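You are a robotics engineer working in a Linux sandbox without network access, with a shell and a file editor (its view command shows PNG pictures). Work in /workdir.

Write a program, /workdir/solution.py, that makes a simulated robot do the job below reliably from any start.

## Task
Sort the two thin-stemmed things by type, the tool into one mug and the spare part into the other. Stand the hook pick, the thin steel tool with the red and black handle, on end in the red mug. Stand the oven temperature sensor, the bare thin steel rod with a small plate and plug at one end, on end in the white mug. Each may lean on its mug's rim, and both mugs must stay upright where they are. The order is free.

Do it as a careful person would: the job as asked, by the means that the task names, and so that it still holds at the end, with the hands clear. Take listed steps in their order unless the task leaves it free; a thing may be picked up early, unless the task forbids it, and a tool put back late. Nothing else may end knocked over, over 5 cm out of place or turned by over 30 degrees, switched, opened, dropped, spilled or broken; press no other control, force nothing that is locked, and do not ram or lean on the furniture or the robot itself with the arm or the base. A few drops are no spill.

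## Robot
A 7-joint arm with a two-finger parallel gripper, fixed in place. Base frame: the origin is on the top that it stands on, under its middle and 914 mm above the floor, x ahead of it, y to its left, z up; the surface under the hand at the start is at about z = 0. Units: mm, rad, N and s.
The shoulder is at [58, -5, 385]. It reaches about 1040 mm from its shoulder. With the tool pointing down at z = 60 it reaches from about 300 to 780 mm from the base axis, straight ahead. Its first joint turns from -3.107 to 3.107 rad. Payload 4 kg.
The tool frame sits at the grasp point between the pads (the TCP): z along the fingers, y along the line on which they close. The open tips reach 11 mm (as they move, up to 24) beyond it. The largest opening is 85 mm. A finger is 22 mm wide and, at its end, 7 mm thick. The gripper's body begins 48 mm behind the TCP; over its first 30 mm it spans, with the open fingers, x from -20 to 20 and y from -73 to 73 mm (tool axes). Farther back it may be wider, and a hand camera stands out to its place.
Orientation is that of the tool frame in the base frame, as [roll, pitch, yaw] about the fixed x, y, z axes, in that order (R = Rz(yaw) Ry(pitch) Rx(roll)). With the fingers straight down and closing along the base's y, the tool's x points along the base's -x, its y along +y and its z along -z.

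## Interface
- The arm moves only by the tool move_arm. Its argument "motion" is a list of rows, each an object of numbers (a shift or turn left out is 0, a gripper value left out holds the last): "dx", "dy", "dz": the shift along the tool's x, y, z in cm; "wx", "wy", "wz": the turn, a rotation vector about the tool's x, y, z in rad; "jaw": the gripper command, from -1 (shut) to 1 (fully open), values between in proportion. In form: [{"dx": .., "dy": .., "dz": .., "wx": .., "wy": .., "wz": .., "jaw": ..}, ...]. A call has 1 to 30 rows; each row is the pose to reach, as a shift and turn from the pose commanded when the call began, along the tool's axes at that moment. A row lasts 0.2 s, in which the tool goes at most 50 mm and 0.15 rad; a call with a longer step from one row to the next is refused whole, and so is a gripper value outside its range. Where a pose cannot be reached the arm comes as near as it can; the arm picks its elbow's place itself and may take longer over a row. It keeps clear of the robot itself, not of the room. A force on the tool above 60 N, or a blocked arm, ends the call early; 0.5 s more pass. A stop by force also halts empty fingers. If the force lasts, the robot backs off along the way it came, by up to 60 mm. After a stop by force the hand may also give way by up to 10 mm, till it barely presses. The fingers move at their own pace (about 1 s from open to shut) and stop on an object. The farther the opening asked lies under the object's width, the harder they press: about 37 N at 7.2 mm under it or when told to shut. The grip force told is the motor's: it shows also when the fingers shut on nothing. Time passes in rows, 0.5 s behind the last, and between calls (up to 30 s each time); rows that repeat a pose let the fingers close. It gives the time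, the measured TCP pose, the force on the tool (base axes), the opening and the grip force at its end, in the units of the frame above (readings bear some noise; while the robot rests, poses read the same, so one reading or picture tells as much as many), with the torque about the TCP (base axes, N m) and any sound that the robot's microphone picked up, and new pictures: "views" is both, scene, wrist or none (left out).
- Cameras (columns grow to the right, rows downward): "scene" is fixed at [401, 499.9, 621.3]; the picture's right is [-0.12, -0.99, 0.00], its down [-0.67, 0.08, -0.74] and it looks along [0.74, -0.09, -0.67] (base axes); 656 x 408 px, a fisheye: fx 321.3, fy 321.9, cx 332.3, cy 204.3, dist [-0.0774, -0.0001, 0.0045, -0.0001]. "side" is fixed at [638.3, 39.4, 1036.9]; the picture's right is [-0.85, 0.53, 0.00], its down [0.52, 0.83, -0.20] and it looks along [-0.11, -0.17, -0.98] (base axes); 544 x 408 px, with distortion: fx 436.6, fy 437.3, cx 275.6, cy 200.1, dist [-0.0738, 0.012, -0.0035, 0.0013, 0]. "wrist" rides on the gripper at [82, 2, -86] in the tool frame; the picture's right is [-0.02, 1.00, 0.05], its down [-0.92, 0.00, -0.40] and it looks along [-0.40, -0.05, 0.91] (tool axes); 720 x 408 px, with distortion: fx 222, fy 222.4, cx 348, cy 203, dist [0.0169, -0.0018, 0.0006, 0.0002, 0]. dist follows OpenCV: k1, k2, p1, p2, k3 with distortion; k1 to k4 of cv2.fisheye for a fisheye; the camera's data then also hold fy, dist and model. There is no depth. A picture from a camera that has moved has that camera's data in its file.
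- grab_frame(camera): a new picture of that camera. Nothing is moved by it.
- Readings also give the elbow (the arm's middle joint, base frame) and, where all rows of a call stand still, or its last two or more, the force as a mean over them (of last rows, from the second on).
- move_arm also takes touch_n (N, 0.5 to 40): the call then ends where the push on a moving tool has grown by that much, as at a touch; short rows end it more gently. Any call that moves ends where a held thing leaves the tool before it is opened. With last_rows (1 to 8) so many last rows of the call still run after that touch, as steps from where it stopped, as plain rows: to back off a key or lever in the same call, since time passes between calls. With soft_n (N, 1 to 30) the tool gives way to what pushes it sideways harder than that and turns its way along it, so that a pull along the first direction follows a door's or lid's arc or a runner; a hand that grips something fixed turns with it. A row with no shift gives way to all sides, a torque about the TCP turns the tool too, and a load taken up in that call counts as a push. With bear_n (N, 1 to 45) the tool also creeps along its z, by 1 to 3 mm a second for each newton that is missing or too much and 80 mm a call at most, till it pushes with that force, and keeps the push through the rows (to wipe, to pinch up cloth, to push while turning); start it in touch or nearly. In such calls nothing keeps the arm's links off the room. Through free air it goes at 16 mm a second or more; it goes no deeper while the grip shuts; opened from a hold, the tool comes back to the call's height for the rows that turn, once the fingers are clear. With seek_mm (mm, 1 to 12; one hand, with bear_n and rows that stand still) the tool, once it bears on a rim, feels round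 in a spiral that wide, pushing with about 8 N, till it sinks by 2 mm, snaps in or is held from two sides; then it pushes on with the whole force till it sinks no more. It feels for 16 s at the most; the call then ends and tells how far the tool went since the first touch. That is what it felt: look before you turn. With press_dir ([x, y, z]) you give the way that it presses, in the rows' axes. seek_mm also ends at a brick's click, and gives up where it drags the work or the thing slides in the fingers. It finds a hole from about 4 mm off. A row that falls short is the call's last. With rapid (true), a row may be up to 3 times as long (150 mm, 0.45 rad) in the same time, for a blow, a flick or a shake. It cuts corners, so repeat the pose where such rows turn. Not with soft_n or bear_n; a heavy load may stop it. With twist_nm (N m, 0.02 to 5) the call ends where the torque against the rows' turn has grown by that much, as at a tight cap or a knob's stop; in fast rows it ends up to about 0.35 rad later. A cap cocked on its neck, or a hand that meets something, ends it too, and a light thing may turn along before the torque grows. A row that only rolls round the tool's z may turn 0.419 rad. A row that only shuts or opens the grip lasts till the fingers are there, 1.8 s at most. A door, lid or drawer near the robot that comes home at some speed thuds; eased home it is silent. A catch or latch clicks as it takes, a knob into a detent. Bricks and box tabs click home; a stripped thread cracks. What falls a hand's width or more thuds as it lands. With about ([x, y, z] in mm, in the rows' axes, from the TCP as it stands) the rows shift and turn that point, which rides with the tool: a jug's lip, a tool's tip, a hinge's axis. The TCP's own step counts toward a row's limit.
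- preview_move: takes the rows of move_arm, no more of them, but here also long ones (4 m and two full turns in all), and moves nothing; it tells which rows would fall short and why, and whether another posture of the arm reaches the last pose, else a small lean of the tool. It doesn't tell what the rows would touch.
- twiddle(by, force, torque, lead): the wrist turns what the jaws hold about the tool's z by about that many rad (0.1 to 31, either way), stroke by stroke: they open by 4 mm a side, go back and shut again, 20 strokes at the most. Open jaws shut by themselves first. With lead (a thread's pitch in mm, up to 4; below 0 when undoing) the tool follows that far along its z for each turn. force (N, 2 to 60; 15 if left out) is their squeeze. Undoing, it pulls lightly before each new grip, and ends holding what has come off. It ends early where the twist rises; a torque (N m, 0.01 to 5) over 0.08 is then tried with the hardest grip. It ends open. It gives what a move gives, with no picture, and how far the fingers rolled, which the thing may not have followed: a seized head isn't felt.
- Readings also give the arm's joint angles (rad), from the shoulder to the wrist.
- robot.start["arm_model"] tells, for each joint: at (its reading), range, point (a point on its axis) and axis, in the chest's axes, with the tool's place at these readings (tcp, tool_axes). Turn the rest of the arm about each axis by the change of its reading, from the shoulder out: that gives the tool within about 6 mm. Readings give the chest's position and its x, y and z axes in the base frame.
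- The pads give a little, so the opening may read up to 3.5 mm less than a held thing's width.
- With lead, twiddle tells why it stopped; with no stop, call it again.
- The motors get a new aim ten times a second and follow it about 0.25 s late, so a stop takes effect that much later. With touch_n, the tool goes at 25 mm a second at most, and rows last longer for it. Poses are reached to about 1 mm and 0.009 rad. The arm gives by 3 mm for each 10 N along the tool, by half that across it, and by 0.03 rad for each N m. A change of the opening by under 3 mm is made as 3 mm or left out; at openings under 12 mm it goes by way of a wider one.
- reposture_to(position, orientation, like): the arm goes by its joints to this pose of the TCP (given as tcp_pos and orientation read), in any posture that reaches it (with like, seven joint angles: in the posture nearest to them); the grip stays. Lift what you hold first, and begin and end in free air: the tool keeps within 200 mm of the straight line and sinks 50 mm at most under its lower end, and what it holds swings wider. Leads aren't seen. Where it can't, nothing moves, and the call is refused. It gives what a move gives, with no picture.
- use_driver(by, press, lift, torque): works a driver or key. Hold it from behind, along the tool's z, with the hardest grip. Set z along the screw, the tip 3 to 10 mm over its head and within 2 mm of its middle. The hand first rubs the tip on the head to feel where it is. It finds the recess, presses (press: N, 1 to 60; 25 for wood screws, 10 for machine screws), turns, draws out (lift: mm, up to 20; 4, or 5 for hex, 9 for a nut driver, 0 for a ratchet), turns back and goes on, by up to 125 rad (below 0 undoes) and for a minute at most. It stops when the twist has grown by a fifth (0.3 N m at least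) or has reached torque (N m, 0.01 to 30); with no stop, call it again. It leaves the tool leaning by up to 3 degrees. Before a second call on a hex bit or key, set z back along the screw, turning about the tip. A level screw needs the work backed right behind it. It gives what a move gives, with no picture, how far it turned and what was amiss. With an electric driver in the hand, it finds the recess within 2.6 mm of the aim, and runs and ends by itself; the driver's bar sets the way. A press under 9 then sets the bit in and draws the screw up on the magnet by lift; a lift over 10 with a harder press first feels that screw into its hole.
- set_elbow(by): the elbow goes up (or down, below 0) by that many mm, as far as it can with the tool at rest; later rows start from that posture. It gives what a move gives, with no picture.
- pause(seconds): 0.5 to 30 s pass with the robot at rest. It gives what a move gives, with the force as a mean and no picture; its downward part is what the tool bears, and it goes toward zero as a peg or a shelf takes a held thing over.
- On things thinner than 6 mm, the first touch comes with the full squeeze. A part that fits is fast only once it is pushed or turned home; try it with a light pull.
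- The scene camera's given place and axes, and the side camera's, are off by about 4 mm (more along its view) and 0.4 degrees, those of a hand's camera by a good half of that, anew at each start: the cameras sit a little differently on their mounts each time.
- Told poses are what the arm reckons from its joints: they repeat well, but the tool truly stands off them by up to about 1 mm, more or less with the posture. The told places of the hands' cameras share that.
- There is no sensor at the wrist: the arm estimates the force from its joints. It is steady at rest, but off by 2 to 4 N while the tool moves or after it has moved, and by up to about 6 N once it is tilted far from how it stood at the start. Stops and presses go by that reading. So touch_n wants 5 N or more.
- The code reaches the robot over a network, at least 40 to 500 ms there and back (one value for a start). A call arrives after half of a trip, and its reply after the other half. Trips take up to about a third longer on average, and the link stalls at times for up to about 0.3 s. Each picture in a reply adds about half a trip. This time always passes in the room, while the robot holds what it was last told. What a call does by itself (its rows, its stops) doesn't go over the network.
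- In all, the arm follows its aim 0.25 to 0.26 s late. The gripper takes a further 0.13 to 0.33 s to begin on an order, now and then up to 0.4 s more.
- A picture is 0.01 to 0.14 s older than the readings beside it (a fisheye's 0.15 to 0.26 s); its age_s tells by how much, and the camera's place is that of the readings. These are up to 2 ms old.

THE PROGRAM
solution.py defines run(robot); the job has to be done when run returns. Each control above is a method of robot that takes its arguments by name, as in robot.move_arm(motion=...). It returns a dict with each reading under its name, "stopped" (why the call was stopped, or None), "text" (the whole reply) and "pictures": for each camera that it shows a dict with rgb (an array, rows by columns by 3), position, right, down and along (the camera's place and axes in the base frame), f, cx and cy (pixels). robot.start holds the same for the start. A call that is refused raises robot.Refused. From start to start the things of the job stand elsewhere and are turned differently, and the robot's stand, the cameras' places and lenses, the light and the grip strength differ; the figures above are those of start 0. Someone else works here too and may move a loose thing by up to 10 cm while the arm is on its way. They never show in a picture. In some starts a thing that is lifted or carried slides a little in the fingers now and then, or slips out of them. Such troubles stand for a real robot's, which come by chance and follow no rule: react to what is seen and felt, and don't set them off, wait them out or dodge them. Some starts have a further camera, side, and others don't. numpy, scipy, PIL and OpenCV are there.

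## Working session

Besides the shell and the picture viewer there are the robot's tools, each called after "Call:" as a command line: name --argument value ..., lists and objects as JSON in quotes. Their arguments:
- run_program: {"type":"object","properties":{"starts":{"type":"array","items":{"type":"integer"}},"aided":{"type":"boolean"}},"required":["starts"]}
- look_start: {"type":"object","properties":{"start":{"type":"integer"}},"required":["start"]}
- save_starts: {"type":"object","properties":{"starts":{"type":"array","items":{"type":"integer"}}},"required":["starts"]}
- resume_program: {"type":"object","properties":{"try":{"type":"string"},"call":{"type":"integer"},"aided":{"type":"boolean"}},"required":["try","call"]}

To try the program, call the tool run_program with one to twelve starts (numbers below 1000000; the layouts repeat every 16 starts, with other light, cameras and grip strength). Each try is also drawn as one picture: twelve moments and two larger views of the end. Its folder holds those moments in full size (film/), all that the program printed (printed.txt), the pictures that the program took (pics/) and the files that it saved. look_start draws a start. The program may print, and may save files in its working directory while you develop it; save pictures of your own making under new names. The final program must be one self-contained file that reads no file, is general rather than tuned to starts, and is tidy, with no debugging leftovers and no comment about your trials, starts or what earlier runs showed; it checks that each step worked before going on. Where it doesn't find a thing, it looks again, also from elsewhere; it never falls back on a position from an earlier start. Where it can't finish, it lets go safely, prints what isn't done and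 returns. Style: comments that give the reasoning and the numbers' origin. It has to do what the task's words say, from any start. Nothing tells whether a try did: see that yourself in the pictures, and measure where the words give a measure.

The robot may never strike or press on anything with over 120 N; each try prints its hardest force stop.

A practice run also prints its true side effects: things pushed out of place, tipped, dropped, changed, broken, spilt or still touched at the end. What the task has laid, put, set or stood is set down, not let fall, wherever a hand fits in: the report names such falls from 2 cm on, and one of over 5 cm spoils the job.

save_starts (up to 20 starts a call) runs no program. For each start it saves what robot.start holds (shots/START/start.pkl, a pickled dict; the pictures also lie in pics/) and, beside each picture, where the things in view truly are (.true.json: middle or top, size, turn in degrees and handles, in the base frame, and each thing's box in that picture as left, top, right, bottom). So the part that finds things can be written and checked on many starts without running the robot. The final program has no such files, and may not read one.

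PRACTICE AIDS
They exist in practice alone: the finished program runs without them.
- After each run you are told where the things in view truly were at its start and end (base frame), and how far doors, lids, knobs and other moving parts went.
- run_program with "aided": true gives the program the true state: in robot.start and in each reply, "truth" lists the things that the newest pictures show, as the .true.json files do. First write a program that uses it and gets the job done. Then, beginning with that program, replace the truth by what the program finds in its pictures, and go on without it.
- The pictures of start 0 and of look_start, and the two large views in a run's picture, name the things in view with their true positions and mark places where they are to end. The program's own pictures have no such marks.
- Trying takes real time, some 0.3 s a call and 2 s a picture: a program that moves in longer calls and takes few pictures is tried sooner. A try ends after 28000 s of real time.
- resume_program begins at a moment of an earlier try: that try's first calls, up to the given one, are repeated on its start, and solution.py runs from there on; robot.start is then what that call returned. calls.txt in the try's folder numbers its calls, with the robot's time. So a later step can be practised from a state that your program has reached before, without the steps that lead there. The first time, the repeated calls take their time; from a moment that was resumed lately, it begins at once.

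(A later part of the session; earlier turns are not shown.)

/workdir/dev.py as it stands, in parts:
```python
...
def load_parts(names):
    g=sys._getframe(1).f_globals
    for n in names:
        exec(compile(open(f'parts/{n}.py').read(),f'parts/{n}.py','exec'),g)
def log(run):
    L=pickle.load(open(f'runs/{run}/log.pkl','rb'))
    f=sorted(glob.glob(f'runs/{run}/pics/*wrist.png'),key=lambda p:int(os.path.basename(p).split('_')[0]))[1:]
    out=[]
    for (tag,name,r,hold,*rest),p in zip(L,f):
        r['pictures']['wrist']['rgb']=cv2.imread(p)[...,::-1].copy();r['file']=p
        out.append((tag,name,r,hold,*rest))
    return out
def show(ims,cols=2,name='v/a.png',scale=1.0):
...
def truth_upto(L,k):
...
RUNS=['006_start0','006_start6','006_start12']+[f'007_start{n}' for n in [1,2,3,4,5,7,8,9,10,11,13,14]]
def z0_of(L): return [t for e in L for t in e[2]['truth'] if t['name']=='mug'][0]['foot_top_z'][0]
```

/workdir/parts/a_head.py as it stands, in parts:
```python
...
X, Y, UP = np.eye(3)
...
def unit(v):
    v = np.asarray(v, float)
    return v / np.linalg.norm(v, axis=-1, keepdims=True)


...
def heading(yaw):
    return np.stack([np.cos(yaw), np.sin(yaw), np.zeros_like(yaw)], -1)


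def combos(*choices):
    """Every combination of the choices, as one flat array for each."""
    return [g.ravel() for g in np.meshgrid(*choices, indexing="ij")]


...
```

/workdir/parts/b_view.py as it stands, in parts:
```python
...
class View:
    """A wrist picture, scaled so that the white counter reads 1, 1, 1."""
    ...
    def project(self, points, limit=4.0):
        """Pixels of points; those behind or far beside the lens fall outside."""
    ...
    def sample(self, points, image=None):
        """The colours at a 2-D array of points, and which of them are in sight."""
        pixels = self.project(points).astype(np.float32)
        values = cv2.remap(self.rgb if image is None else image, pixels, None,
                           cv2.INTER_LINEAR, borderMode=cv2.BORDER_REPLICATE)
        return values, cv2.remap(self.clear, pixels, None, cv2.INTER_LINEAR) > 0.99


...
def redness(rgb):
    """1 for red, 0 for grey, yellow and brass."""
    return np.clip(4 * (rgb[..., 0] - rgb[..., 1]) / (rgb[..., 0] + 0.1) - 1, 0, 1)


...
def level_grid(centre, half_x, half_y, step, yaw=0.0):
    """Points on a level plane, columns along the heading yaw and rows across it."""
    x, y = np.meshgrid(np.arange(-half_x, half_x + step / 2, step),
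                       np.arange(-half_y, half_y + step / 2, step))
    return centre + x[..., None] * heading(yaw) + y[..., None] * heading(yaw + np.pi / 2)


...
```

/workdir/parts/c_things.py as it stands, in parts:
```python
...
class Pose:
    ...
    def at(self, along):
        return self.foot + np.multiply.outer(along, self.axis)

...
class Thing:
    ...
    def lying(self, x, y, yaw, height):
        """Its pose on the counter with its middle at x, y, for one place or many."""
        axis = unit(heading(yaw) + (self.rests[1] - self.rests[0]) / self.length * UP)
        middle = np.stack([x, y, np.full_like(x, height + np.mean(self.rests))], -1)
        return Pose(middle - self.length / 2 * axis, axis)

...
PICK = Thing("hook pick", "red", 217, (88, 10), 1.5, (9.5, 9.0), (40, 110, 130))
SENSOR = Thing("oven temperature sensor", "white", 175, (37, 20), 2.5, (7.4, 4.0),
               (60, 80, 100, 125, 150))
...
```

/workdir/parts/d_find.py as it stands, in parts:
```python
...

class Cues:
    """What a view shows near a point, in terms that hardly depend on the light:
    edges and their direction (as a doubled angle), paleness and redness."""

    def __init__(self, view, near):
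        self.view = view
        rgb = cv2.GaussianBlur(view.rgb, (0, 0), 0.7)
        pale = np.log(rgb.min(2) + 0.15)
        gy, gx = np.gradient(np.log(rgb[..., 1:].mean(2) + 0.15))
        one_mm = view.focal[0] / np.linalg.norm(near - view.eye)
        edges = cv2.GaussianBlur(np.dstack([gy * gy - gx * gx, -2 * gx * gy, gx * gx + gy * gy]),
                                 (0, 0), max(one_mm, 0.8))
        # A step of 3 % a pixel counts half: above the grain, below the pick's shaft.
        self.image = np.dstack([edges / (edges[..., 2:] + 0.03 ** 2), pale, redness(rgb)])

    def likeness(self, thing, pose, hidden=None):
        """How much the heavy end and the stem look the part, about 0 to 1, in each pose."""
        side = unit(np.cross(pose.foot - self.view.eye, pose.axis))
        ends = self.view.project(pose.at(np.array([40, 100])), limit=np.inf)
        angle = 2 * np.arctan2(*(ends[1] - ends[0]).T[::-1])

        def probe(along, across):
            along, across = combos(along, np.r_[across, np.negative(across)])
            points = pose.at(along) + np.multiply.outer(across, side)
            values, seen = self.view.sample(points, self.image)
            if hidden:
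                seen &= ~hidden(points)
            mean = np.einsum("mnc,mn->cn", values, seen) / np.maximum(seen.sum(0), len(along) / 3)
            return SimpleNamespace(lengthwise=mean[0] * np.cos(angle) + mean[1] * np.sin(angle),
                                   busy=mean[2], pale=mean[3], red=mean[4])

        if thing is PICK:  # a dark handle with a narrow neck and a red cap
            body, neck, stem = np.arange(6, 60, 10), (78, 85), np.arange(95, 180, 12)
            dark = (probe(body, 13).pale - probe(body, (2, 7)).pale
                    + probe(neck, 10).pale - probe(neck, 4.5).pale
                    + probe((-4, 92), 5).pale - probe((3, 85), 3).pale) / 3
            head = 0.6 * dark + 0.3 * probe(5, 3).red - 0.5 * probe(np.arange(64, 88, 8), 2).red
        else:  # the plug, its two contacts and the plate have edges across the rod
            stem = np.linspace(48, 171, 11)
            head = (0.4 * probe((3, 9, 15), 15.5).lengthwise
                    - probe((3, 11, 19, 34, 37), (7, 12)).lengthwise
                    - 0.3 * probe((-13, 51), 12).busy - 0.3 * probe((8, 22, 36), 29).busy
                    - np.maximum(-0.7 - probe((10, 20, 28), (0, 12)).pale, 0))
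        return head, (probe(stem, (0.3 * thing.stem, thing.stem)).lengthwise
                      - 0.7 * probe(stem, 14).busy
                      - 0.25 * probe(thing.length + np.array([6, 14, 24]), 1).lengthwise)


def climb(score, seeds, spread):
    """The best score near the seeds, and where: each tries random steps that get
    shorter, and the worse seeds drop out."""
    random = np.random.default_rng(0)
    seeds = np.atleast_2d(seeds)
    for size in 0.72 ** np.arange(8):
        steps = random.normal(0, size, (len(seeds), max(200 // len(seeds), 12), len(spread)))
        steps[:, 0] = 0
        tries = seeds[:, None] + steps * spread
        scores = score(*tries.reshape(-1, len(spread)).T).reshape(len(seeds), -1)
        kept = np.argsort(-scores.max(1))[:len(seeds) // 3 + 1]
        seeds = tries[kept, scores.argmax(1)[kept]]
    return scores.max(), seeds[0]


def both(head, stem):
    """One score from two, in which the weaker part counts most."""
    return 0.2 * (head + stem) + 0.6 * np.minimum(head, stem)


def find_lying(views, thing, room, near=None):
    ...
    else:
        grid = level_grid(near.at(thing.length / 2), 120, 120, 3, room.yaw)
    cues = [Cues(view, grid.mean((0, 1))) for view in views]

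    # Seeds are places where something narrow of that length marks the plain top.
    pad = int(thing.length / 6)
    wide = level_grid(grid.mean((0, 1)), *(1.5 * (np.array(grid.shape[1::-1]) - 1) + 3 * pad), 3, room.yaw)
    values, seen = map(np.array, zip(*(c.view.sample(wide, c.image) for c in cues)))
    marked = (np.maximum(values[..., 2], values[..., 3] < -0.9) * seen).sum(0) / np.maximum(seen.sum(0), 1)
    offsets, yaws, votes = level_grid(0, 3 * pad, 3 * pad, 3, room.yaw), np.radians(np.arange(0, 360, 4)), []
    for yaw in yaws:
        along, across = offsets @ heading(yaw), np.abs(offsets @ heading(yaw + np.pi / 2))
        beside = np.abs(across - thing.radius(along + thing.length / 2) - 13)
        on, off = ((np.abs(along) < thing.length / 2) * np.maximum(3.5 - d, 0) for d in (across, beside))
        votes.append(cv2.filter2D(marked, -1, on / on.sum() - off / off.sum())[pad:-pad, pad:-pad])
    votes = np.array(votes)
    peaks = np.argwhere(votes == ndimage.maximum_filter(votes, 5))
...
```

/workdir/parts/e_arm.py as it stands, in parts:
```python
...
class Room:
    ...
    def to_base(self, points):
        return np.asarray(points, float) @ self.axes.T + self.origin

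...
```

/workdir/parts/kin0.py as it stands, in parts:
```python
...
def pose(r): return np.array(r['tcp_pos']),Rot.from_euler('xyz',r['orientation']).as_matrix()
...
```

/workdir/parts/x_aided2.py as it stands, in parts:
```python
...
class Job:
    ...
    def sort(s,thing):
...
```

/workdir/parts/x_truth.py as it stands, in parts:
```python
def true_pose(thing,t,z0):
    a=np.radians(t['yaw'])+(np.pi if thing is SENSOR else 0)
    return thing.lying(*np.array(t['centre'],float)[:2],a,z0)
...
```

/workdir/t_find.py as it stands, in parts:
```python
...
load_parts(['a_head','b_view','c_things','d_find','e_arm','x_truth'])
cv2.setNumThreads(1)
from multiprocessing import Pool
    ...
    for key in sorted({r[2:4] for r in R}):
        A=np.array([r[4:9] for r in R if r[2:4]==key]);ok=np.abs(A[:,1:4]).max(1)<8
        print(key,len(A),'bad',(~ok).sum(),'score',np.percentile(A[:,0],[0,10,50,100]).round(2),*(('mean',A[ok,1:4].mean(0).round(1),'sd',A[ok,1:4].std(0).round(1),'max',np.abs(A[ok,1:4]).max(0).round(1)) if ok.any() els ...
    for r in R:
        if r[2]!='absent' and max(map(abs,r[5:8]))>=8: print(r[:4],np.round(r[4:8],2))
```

View /workdir/v/a.png

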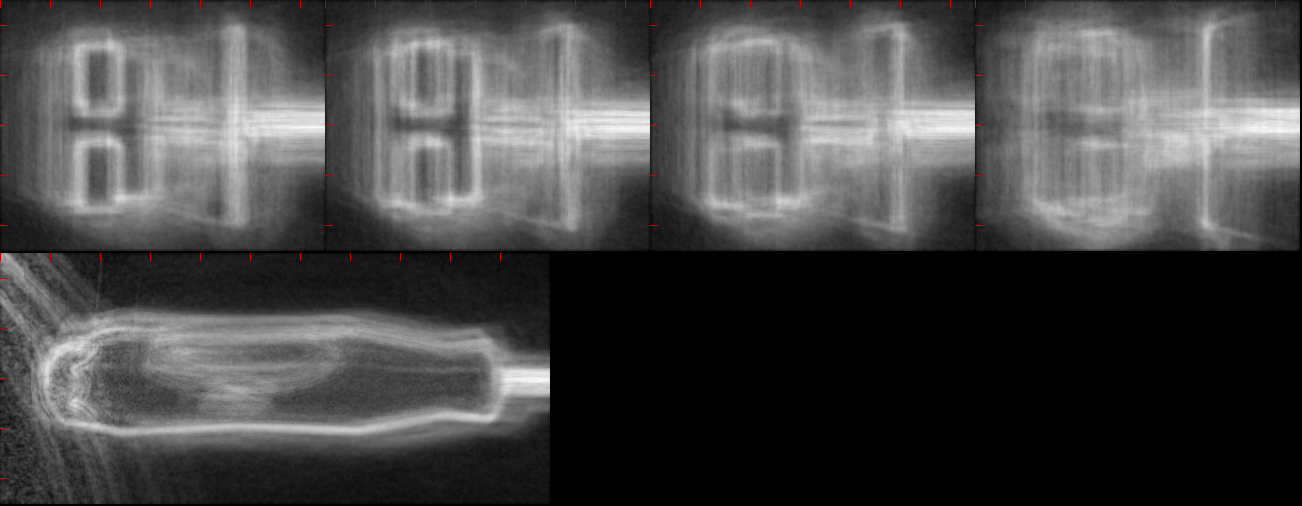

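View /workdir/v/b.png

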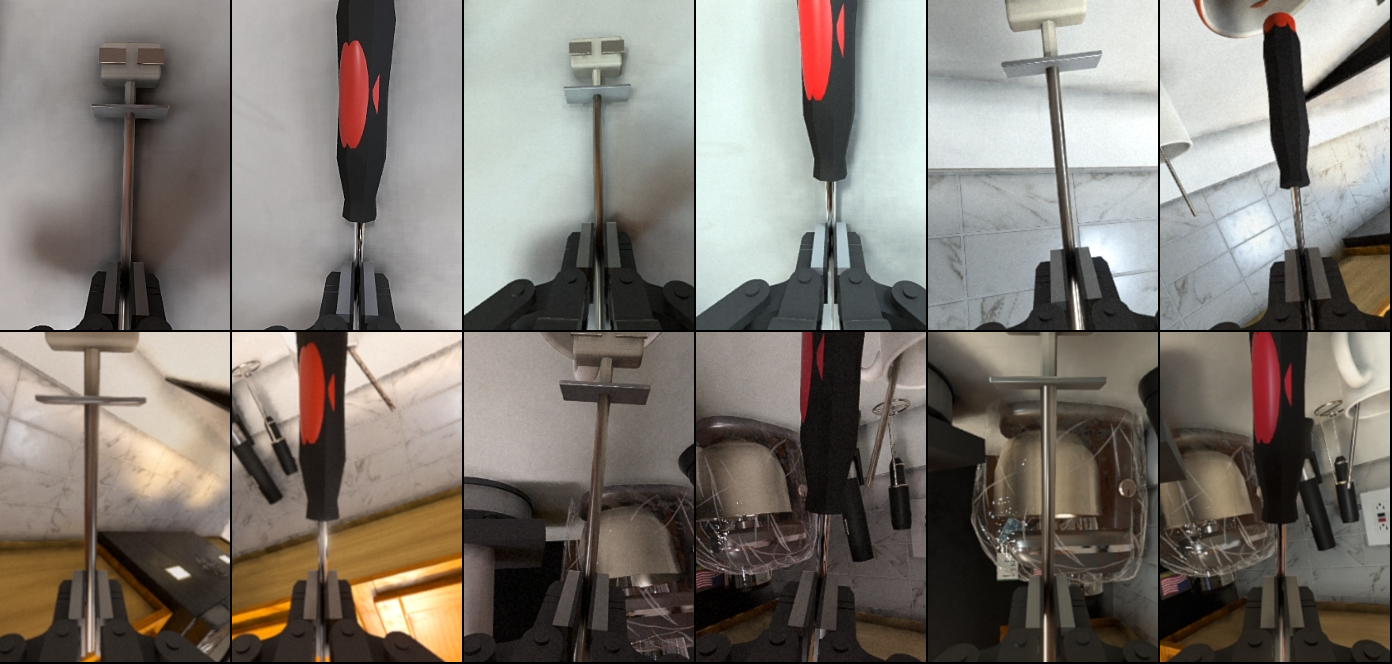

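```bash
cd /workdir && python3 - <<'EOF'
s=open('parts/d_find.py').read()
old=s[s.index("class Cues:"):s.index("def climb(")]
new='''class Cues:
    """What a view shows near a point, in terms that hardly depend on the light:
    edges and their direction, paleness and redness."""

    def __init__(self, view, near):
        self.view = view
        self.pixel = np.linalg.norm(near - view.eye) / view.focal[0]  # its width there
        rgb = cv2.GaussianBlur(view.rgb, (0, 0), max(0.7, 0.5 / self.pixel))
        pale = np.log(rgb[..., 1:].mean(2) + 0.1)
        edges = edge_field(pale)
        # The blurred share lets a search feel an edge from a few mm off.
        edges = 0.6 * edges + 0.6 * cv2.GaussianBlur(edges, (0, 0), max(1.0, 1.5 / self.pixel))
        self.image = np.dstack([edges, pale, redness(rgb)])

    def likeness(self, thing, pose, flat=UP, hidden=None):
        """How much the heavy end and the stem look the part, about 0 to 1, in each
        pose. The sensor's plug has its broad face towards flat."""
        side = unit(np.cross(pose.foot - self.view.eye, pose.axis))
        broad = unit(np.cross(flat, pose.axis))
        ends = self.view.project(pose.at(np.array([40, 100])), limit=np.inf)
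        angle = 2 * np.arctan2(*(ends[1] - ends[0]).T[::-1])

        def probe(along, across, rise=None):
            """Mean cues on both sides of the axis: on the outline, or with rise on the plug."""
            along, across = combos(along, np.r_[across, np.negative(across)])
            points = pose.at(along) + np.multiply.outer(across, side if rise is None else broad)
            points += (rise or 0) * np.cross(pose.axis, broad)
            values, seen = self.view.sample(points, self.image)
            if hidden:
                seen &= ~hidden(points)
            mean = np.einsum("mnc,mn->cn", values, seen) / np.maximum(seen.sum(0), len(along) / 3)
            return SimpleNamespace(lengthwise=mean[0] * np.cos(angle) + mean[1] * np.sin(angle),
                                   busy=mean[2], pale=mean[3], red=mean[4])

        if thing is PICK:  # a dark handle with a narrow neck and a red cap
            body, neck, stem = np.arange(12, 63, 10), (77, 82, 87), np.arange(95, 180, 12)
            outline = (probe(body, 10.3).lengthwise + probe(neck, 7.3).lengthwise
                       - probe((-1, 90), (3.5, 5)).lengthwise)
            dark = (probe(body, 14).pale - probe(body, (2, 7)).pale
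                    + probe(neck, 11).pale - probe(neck, 4).pale
                    + probe(95, 5).pale - probe(86, 3).pale)
            head = (0.18 * outline + 0.08 * dark
                    + 0.15 * probe(4, 3).red - 0.5 * probe((66, 74, 82), 2).red)
        else:  # two contacts on a pale plug, and the plate
            stem = np.linspace(48, 171, 11)
            outline = (probe((7.5, 12.5), 16.3, 7).lengthwise + probe(37.5, 20, 0).lengthwise
                       - 2 * probe((5.5, 14.5), (6, 13), 7).lengthwise
                       - probe((0, 20), (6, 12), 5).lengthwise
                       - probe((36, 38), (9, 17), 7).lengthwise
                       - probe((36, 38), (9, 17), -7).lengthwise)
            head = (0.2 * outline - 0.2 * probe((-14, 52), 13).busy - 0.2 * probe((8, 36), 30).busy
                    - np.maximum(-0.9 - probe((10, 20, 28), (0, 12)).pale, 0))
        # However thin a stem is, the lens puts its two edges over two pixels apart.
        radius = max(thing.stem, 1.2 * self.pixel)
        darker = np.clip(probe(stem, radius + 4).pale - probe(stem, 0.4 * radius).pale, 0, 0.25)
        return head, (0.8 * probe(stem, radius).lengthwise + darker - 0.6 * probe(stem, 14).busy
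                      - 0.15 * probe(thing.length + np.array([8, 16, 24]), radius).lengthwise)


def edge_field(pale):
    """Each edge as a narrow ridge about 1 high, whatever its contrast: the cosine
    and sine of its doubled direction, and the ridge itself."""
    gy, gx = np.gradient(pale)
    edges = np.dstack([gy * gy - gx * gx, -2 * gx * gy, gx * gx + gy * gy])
    # A slope of 2.5 % a pixel lies above the grain and below the pick's faint shaft.
    return edges / (1.5 * cv2.GaussianBlur(edges[..., 2], (0, 0), 2.5)[..., None] + 0.025 ** 2)


'''
s=s.replace(old,new)
s=s.replace("(np.maximum(values[..., 2], values[..., 3] < -0.9) * seen)","(np.clip(values[..., 2] + (values[..., 3] < -1.0), 0, 0.6) * seen)")
open('parts/d_find.py','w').write(s)
EOF
sed -i 's/^cv2.setNumThreads(1)/cv2.setNumThreads(1);np.set_printoptions(suppress=True)/' t_find.py; export OMP_NUM_THREADS=1 OPENBLAS_NUM_THREADS=1; time python3 t_find.py
```

```text
('absent', 'oven') 4 bad 4 score [0.17 0.17 0.17 0.24] t 1.0
('close', 'hook') 19 bad 0 score [0.9  0.94 1.01 1.11] mean [-1.9 -0.  -0.1] sd [1.8 2.  1.9] max [6.1 3.5 4.7] t 0.3
('close', 'oven') 45 bad 14 score [0.2  0.31 0.65 1.08] mean [ 0.3 -0.2  0.3] sd [3.1 2.6 1.8] max [6.7 7.2 5.4] t 0.2
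('hover', 'hook') 19 bad 5 score [0.33 0.41 0.79 0.92] mean [-0.8 -0.1 -0.3] sd [2.4 1.4 1.8] max [5.2 2.3 4.1] t 0.3
('hover', 'oven') 45 bad 11 score [0.22 0.29 0.61 1.04] mean [ 2.1 -0.1 -0.4] sd [2.9 2.2 1.3] max [7.7 4.7 2.7] t 0.3
('laid', 'oven') 16 bad 6 score [0.27 0.36 0.57 0.86] mean [ 1.3 -0.1 -0.1] sd [3.  1.9 1.1] max [7.  3.8 2.7] t 0.3
('survey', 'hook') 34 bad 4 score [0.42 0.64 0.81 1.12] mean [-1.2  0.1 -0.2] sd [2.  2.6 2.2] max [5.2 5.6 6.3] t 1.0
('survey', 'oven') 30 bad 10 score [0.21 0.31 0.47 0.86] mean [-0.4 -0.1 -0.1] sd [3.1 3.3 3.2] max [6.4 7.  7.8] t 1.0
('006_start0', 3, 'close', 'oven') [ 0.34 18.49 -0.37  0.95]
('006_start0', 8, 'survey', 'oven') [0.24 9.3  5.18 2.03]
('006_start0', 16, 'close', 'oven') [ 0.34 21.06  0.01 -0.9 ]
('006_start6', 5, 'hover', 'oven') [ 0.53  8.08  1.26 -0.51]
('006_start6', 29, 'hover', 'hook') [ 0.42 20.74  0.58  1.17]
('006_start12', 2, 'survey', 'oven') [ 0.34 14.13  1.   -0.42]
('007_start1', 10, 'laid', 'oven') [ 0.5  16.21 -0.42 -1.34]
('007_start1', 21, 'close', 'oven') [ 0.45 14.5   0.46  1.43]
('007_start1', 30, 'survey', 'oven') [ 0.3  16.76  0.35  0.36]
('007_start1', 31, 'close', 'oven') [ 0.33 18.89  0.71  2.1 ]
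('007_start1', 41, 'close', 'oven') [  0.2  -35.66  -0.65  -0.32]
('007_start1', 48, 'close', 'oven') [ 0.23  9.88 -0.64  0.26]
('007_start1', 49, 'hover', 'oven') [ 0.25 11.6  -3.57 -3.77]
('007_start2', 3, 'survey', 'hook') [ 0.9  -9.03  0.7  -1.24]
('007_start2', 5, 'hover', 'oven') [ 0.52 13.34 -2.5  -2.71]
('007_start2', 10, 'laid', 'oven') [ 0.57 18.68 -2.54 -2.74]
('007_start2', 11, 'close', 'oven') [ 0.36 10.43 -2.26 -1.44]
('007_start2', 12, 'hover', 'oven') [   0.22   33.51 -110.01  -10.81]
('007_start4', 3, 'survey', 'oven') [ 0.41 11.62  5.75  5.24]
('007_start4', 4, 'close', 'oven') [ 0.5  24.64  0.06 -0.4 ]
('007_start4', 13, 'survey', 'oven') [0.43 9.41 5.53 6.68]
('007_start5', 14, 'close', 'oven') [ 0.34 23.71  1.15  3.68]
('007_start5', 15, 'hover', 'oven') [ 0.3   9.67 -2.87 -1.79]
('007_start7', 12, 'hover', 'oven') [ 0.4  12.63 -3.1   1.82]
('007_start7', 29, 'hover', 'oven') [0.45 8.56 0.64 1.21]
('007_start7', 46, 'hover', 'oven') [ 0.32 15.38  3.93  3.73]
('007_start7', 51, 'laid', 'oven') [ 0.46 17.23 -0.08  0.13]
('007_start7', 53, 'hover', 'hook') [ 0.41 22.4  -0.43 -0.7 ]
('007_start8', 3, 'survey', 'oven') [ 0.86 -8.04 -2.01 -1.82]
('007_start8', 4, 'close', 'oven') [  0.3   -2.12  -2.53 -15.86]
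('007_start9', 21, 'close', 'oven') [ 0.44  9.12  0.94 -1.27]
('007_start9', 31, 'close', 'oven') [ 0.45  8.16  1.99 -3.09]
('007_start10', 3, 'survey', 'oven') [ 0.45 18.33  1.28  1.69]
('007_start10', 5, 'hover', 'oven') [ 0.28 17.18 -2.28 -4.83]
('007_start10', 10, 'laid', 'oven') [ 0.31 15.58  1.28 -1.37]
('007_start10', 12, 'hover', 'oven') [ 0.25 10.46  5.28  3.81]
('007_start10', 17, 'survey', 'oven') [   0.21 -183.65 -108.49  -15.02]
('007_start11', 10, 'survey', 'hook') [  0.42 202.61 187.81 247.26]
('007_start11', 17, 'laid', 'oven') [ 0.49 17.33 -1.09 -1.43]
('007_start11', 30, 'hover', 'hook') [ 0.33 16.95 -0.71  0.9 ]
('007_start13', 3, 'survey', 'hook') [ 0.87 -8.29  4.55  4.12]
('007_start13', 10, 'laid', 'oven') [ 0.27 26.37 -3.43 -2.12]
('007_start13', 11, 'close', 'oven') [   0.22   -9.71 -111.87 -114.49]
('007_start13', 12, 'hover', 'oven') [  0.22 -75.08 -29.76  51.72]
('007_start13', 23, 'hover', 'hook') [ 0.4  17.01 -2.25 -1.23]
('007_start13', 31, 'survey', 'hook') [ 0.67 -8.84  4.95  2.62]
('007_start13', 33, 'hover', 'hook') [  0.55 -16.17  -0.97  -1.82]
('007_start14', 3, 'survey', 'oven') [ 0.37  3.05 10.55  8.96]
('007_start14', 20, 'survey', 'oven') [0.32 6.49 9.3  7.28]
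('007_start14', 21, 'close', 'oven') [ 0.29 20.62  3.16  5.18]
real	1m13.796s
user	2m14.097s
sys	0m3.299s
```

```bash
cd /workdir && cat > t_cal.py <<'EOF'
from dev import *
load_parts(['a_head','b_view','c_things','d_find','e_arm','x_truth'])
np.set_printoptions(suppress=True,precision=1,linewidth=200)
for run in RUNS:
    L=log(run);z0=z0_of(L);A={}
    for k,(tag,n,r,h) in enumerate(L):
        if tag not in('close','hover','laid','near'): continue
        th=SENSOR if n==SENSOR.name else PICK;p=true_pose(th,truth_upto(L,k)[n],z0);v=View(r);c=Cues(v,p.at(60))
        sc,x=climb(lambda x,y,a:both(*c.likeness(th,th.lying(x,y,a,z0))),np.tile(np.r_[p.at(th.length/2)[:2],p.yaw],(30,1)),(3,3,.02))
        d=(th.lying(*x,z0).at(125)-p.at(125));A.setdefault(tag,[]).append((sc,*(d@v.tool)[:2]))
    print(run,*[f"{t}: min {np.min(A[t],0)[0]:.2f} med {np.median(A[t],0)[0]:.2f} {np.mean(A[t],0)[1:]} sd {np.std(A[t],0)[1:]}" for t in('close','hover','near')])
EOF
python3 t_cal.py
```

```text
006_start0 close: min 0.80 med 0.98 [ 0.2 -1.5] sd [0.1 0.9] hover: min 0.64 med 0.80 [0.9 2.9] sd [1.3 1.8] near: min 0.76 med 0.77 [0.9 2.5] sd [1.5 1.5]
006_start6 close: min 0.70 med 0.78 [-0.4 -1.1] sd [0.9 0.8] hover: min 0.60 med 0.77 [0.3 0.9] sd [0.5 1.4] near: min 0.67 med 0.82 [ 0.  -0.1] sd [0.3 1. ]
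006_start12 close: min 0.73 med 0.93 [ 0.6 -0.7] sd [1.  0.3] hover: min 0.82 med 0.88 [1.1 1.2] sd [0.6 0.9] near: min 0.62 med 0.69 [1.1 0.8] sd [0.6 0.4]
007_start1 close: min 0.70 med 0.89 [ 0.3 -1.7] sd [0.8 2.1] hover: min 0.47 med 0.71 [ 1.4 -1.5] sd [1.2 0.8] near: min 0.48 med 0.61 [ 1.2 -1.9] sd [0.9 0.6]
007_start2 close: min 0.74 med 0.90 [-5.3 -0.8] sd [0.6 2.4] hover: min 0.71 med 0.72 [-4.9 -1.4] sd [0.6 1.3] near: min 0.62 med 0.64 [-5.2 -1.8] sd [0.5 1.6]
007_start3 close: min 0.79 med 0.82 [ 3.5 -2.1] sd [1.2 1.5] hover: min 0.57 med 0.78 [4.9 0.4] sd [1.4 0.7] near: min 0.46 med 0.68 [3.9 0.9] sd [0.7 0.2]
007_start4 close: min 0.78 med 0.82 [-3.5 -1.8] sd [0.3 0.3] hover: min 0.63 med 0.68 [-2.4 -2. ] sd [1.4 1. ] near: min 0.58 med 0.59 [-2.5 -1.1] sd [1.2 1.8]
007_start5 close: min 0.76 med 0.78 [-2.6 -1.4] sd [0.2 0.8] hover: min 0.64 med 0.71 [-1.4 -2.6] sd [0.5 0.3] near: min 0.51 med 0.58 [-2.2 -1.6] sd [0.5 0.8]
007_start7 close: min 0.53 med 0.85 [-0.7  0.4] sd [0.7 0.7] hover: min 0.72 med 0.77 [-0.2 -0.4] sd [0.9 0.9] near: min 0.70 med 0.76 [ 0.1 -0.5] sd [0.5 1.1]
007_start8 close: min 0.73 med 0.77 [-1.1 -0.2] sd [1.5 2.1] hover: min 0.58 med 0.71 [-3.1 -0.8] sd [2.5 1.6] near: min 0.49 med 0.63 [-4.  -0.5] sd [2.3 1.8]
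007_start9 close: min 0.62 med 0.88 [-0.1  1.6] sd [1.5 1.7] hover: min 0.64 med 0.70 [-1.1  0.9] sd [2.8 1.7] near: min 0.40 med 0.63 [-2.4  1.7] sd [5.1 1.3]
007_start10 close: min 0.79 med 0.82 [0.4 0.6] sd [1.3 1.6] hover: min 0.40 med 0.74 [1.  2.6] sd [1.2 2.3] near: min 0.45 med 0.80 [1.2 3. ] sd [0.7 0.6]
007_start11 close: min 0.64 med 0.78 [-2.1  0.1] sd [0.7 1.3] hover: min 0.54 med 0.69 [-1.  -1.7] sd [0.9 1.8] near: min 0.48 med 0.52 [-1.   0.2] sd [1.2 0.9]
007_start13 close: min 0.71 med 0.92 [-0. -1.] sd [1.2 2.6] hover: min 0.54 med 0.77 [ 2.6 -0.8] sd [0.9 1.1] near: min 0.54 med 0.74 [ 2.1 -2.1] sd [0.3 0.7]
007_start14 close: min 0.64 med 0.69 [-2.1 -0.2] sd [2.7 1.1] hover: min 0.59 med 0.73 [-0.4 -0.5] sd [0.9 1.2] near: min 0.45 med 0.75 [-1.  -0.4] sd [1.2 0.8]
```

```bash
cd /workdir && python3 - <<'EOF'
s=open('parts/d_find.py').read()
old=s[s.index("def climb("):]
new='''def climb(score, seeds, spans):
    """The best score near the seeds, and where. Each value is scanned in turn,
    over a span that shrinks, and after each round the worse seeds drop out."""
    seeds = np.array(seeds, float)
    for size in (1, 0.9, 0.4, 0.15):
        for step in np.diag(spans)[np.flatnonzero(spans)]:
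            tries = seeds[:, None] + np.outer(np.linspace(-size, size, 21), step)
            scores = score(*tries.reshape(-1, len(spans)).T).reshape(len(seeds), -1)
            seeds = tries[np.arange(len(seeds)), scores.argmax(1)]
        seeds = seeds[np.argsort(-scores.max(1))[:len(seeds) // 4 + 1]]
    return scores.max(), seeds[0]


def both(head, stem):
    """One score from two, in which the weaker part counts most."""
    return 0.25 * (head + stem) + 0.5 * np.minimum(head, stem)


def narrow_marks(cues, thing, middle, half_size, yaw):
    """x, y and yaw of the likeliest places where something narrow and as long
    as the thing marks the plain top."""
    pad = int(thing.length / 6)
    grid = level_grid(middle, *np.add(half_size, 3 * pad), 3, yaw)
    values, seen = map(np.array, zip(*(c.view.sample(grid, c.image) for c in cues)))
    marked = np.minimum(values[..., 2] + (values[..., 3] < -1), 0.6)
    marked = np.float32((marked * seen).sum(0) / np.maximum(seen.sum(0), 1))
    offsets, turns = level_grid(0, 3 * pad, 3 * pad, 3, yaw), np.radians(np.arange(0, 360, 4))
    votes = []
    for turn in turns:
        along = offsets @ heading(turn) + thing.length / 2
        across = np.abs(offsets @ heading(turn + np.pi / 2))
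        on, beside = ((along > 0) * (along < thing.length) * np.maximum(3.5 - np.abs(d), 0)
                      for d in (across, across - thing.radius(along) - 13))
        kernel = on / on.sum() - 0.8 * beside / beside.sum()
        votes.append(cv2.filter2D(marked, -1, kernel)[pad:-pad, pad:-pad])
    votes = np.array(votes)
    peaks = np.argwhere(votes == ndimage.maximum_filter(votes, 5))
    turn, row, column = peaks[np.argsort(-votes[tuple(peaks.T)])[:150]].T
    return np.c_[grid[row + pad, column + pad, :2], turns[turn]]


def find_lying(views, thing, room, near=None):
    """The thing's pose on the counter, or None. With near, the search keeps to
    where it may have been pushed from that pose."""
    middle, half_size = room.to_base((room.end / 2 + 50, -300, 7)), (room.end / 2 - 50, 300)
    if near:
        middle, half_size = near.at(thing.length / 2), (120, 120)
    cues = [Cues(view, middle) for view in views]
    seeds = narrow_marks(cues, thing, middle, half_size, room.yaw)
    if near:
        seeds[-1] = *middle[:2], near.yaw

    def pose(x, y, yaw, tip, foot, slide):
        """A seed with either half swung aside, and slid along itself."""
        shift = heading(yaw).T * slide + heading(yaw + np.pi / 2).T * (tip + foot) / 2
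        return thing.lying(x + shift[0], y + shift[1], yaw + (tip - foot) / 120, room.height)

    def score(*values):
        each = np.sort([both(*c.likeness(thing, pose(*values))) for c in cues], 0)
        return each[-2:].mean(0)  # it may be hidden in the other views

    best, values = climb(score, np.pad(seeds, ((0, 0), (0, 3))), (0, 0, 0, 8, 8, 26))
    return best, pose(*values)


'''
s=s.replace(old,new)
open('parts/d_find.py','w').write(s)
EOF
sed -i 's/max(1)<8/max(1)<11/; s/>=8: print/>=11: print/' t_find.py; export OMP_NUM_THREADS=1 OPENBLAS_NUM_THREADS=1; time python3 t_find.py
```

```text
('absent', 'oven') 4 bad 4 score [0.23 0.24 0.25 0.28] t 1.4
('close', 'hook') 19 bad 0 score [0.92 0.94 1.01 1.11] mean [-1.9 -0.  -0.3] sd [1.8 2.  2.1] max [6.3 3.6 5. ] t 0.4
('close', 'oven') 45 bad 0 score [0.55 0.65 0.8  1.09] mean [-0.6  0.2  0.4] sd [2.3 2.2 1.7] max [6.2 7.2 4.9] t 0.4
('hover', 'hook') 19 bad 0 score [0.74 0.77 0.8  0.93] mean [-1.2 -0.3 -0.3] sd [2.1 1.3 1.6] max [5.3 2.5 4.4] t 0.4
('hover', 'oven') 45 bad 2 score [0.31 0.52 0.7  1.05] mean [ 0.8 -0.5 -0.5] sd [2.9 2.6 1.5] max [7.2 7.4 4.2] t 0.4
('laid', 'oven') 16 bad 0 score [0.59 0.67 0.77 0.89] mean [-0.6  0.  -0.2] sd [2.2 1.7 1.1] max [5.5 3.1 2.8] t 0.4
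('survey', 'hook') 34 bad 0 score [0.59 0.64 0.81 1.12] mean [-2.2  0.5  0.3] sd [2.3 2.6 2.2] max [8.9 5.6 4.9] t 1.5
('survey', 'oven') 30 bad 2 score [0.33 0.36 0.61 0.95] mean [-1.   0.8  1. ] sd [3.9 2.9 3.1] max [8.8 6.7 8.3] t 1.4
('007_start3', 3, 'survey', 'oven') [  0.35 -12.26  -6.18  -5.51]
('007_start10', 12, 'hover', 'oven') [ 0.31 31.78  3.53  2.34]
('007_start11', 5, 'hover', 'oven') [  0.51 -14.34  -0.37  -1.22]
('007_start14', 3, 'survey', 'oven') [   0.34 -506.55  429.81  325.13]
real	1m35.612s
user	2m59.723s
sys	0m1.529s
```

```bash
cd /workdir && cat >> dev.py <<'EOF'
def draw(v,pts,im=None,col=(0,255,0),r=2):
    if im is None: im=(np.clip(v.rgb,0,1.25)*200).astype(np.uint8).copy()
    for p in v.project(np.asarray(pts,float)).reshape(-1,2): cv2.circle(im,(int(round(p[0])),int(round(p[1]))),r,col,-1)
    return im
EOF
cat > t_s.py <<'EOF'
from dev import *
load_parts(['a_head','b_view','c_things','d_find','e_arm','x_truth'])
R=pickle.load(open('find.pkl','rb'));ims=[]
for r in R:
    if r[2] in('hover','close') and (abs(r[5])>10 or abs(r[6])>5.5) or r[2]=='survey' and abs(r[5])>100:
        L=log(r[0]);v=View(L[r[1]][2]);p=true_pose(SENSOR,truth_upto(L,r[1])[SENSOR.name],z0_of(L));print(r[:3],np.round(r[4:8],1))
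        s=np.array([0,37,100,125,175]);im=draw(v,p.at(s));im=draw(v,r[9].at(s),im,(255,0,0));c=int(np.clip(v.project(p.at(80))[0],175,545));ims.append(im[:,c-175:c+175])
show(ims,4)
EOF
python3 t_s.py
```

```text
('007_start2', 5, 'hover') [ 0.6  5.5 -7.4 -4.2]
('007_start3', 4, 'close') [ 0.8 -1.9  5.5  4. ]
('007_start10', 12, 'hover') [ 0.3 31.8  3.5  2.3]
('007_start11', 5, 'hover') [  0.5 -14.3  -0.4  -1.2]
('007_start13', 5, 'hover') [ 0.7 -2.4 -6.8 -4. ]
('007_start14', 3, 'survey') [ 3.000e-01 -5.066e+02  4.298e+02  3.251e+02]
('007_start14', 4, 'close') [0.6 1.1 7.2 4.9]
```

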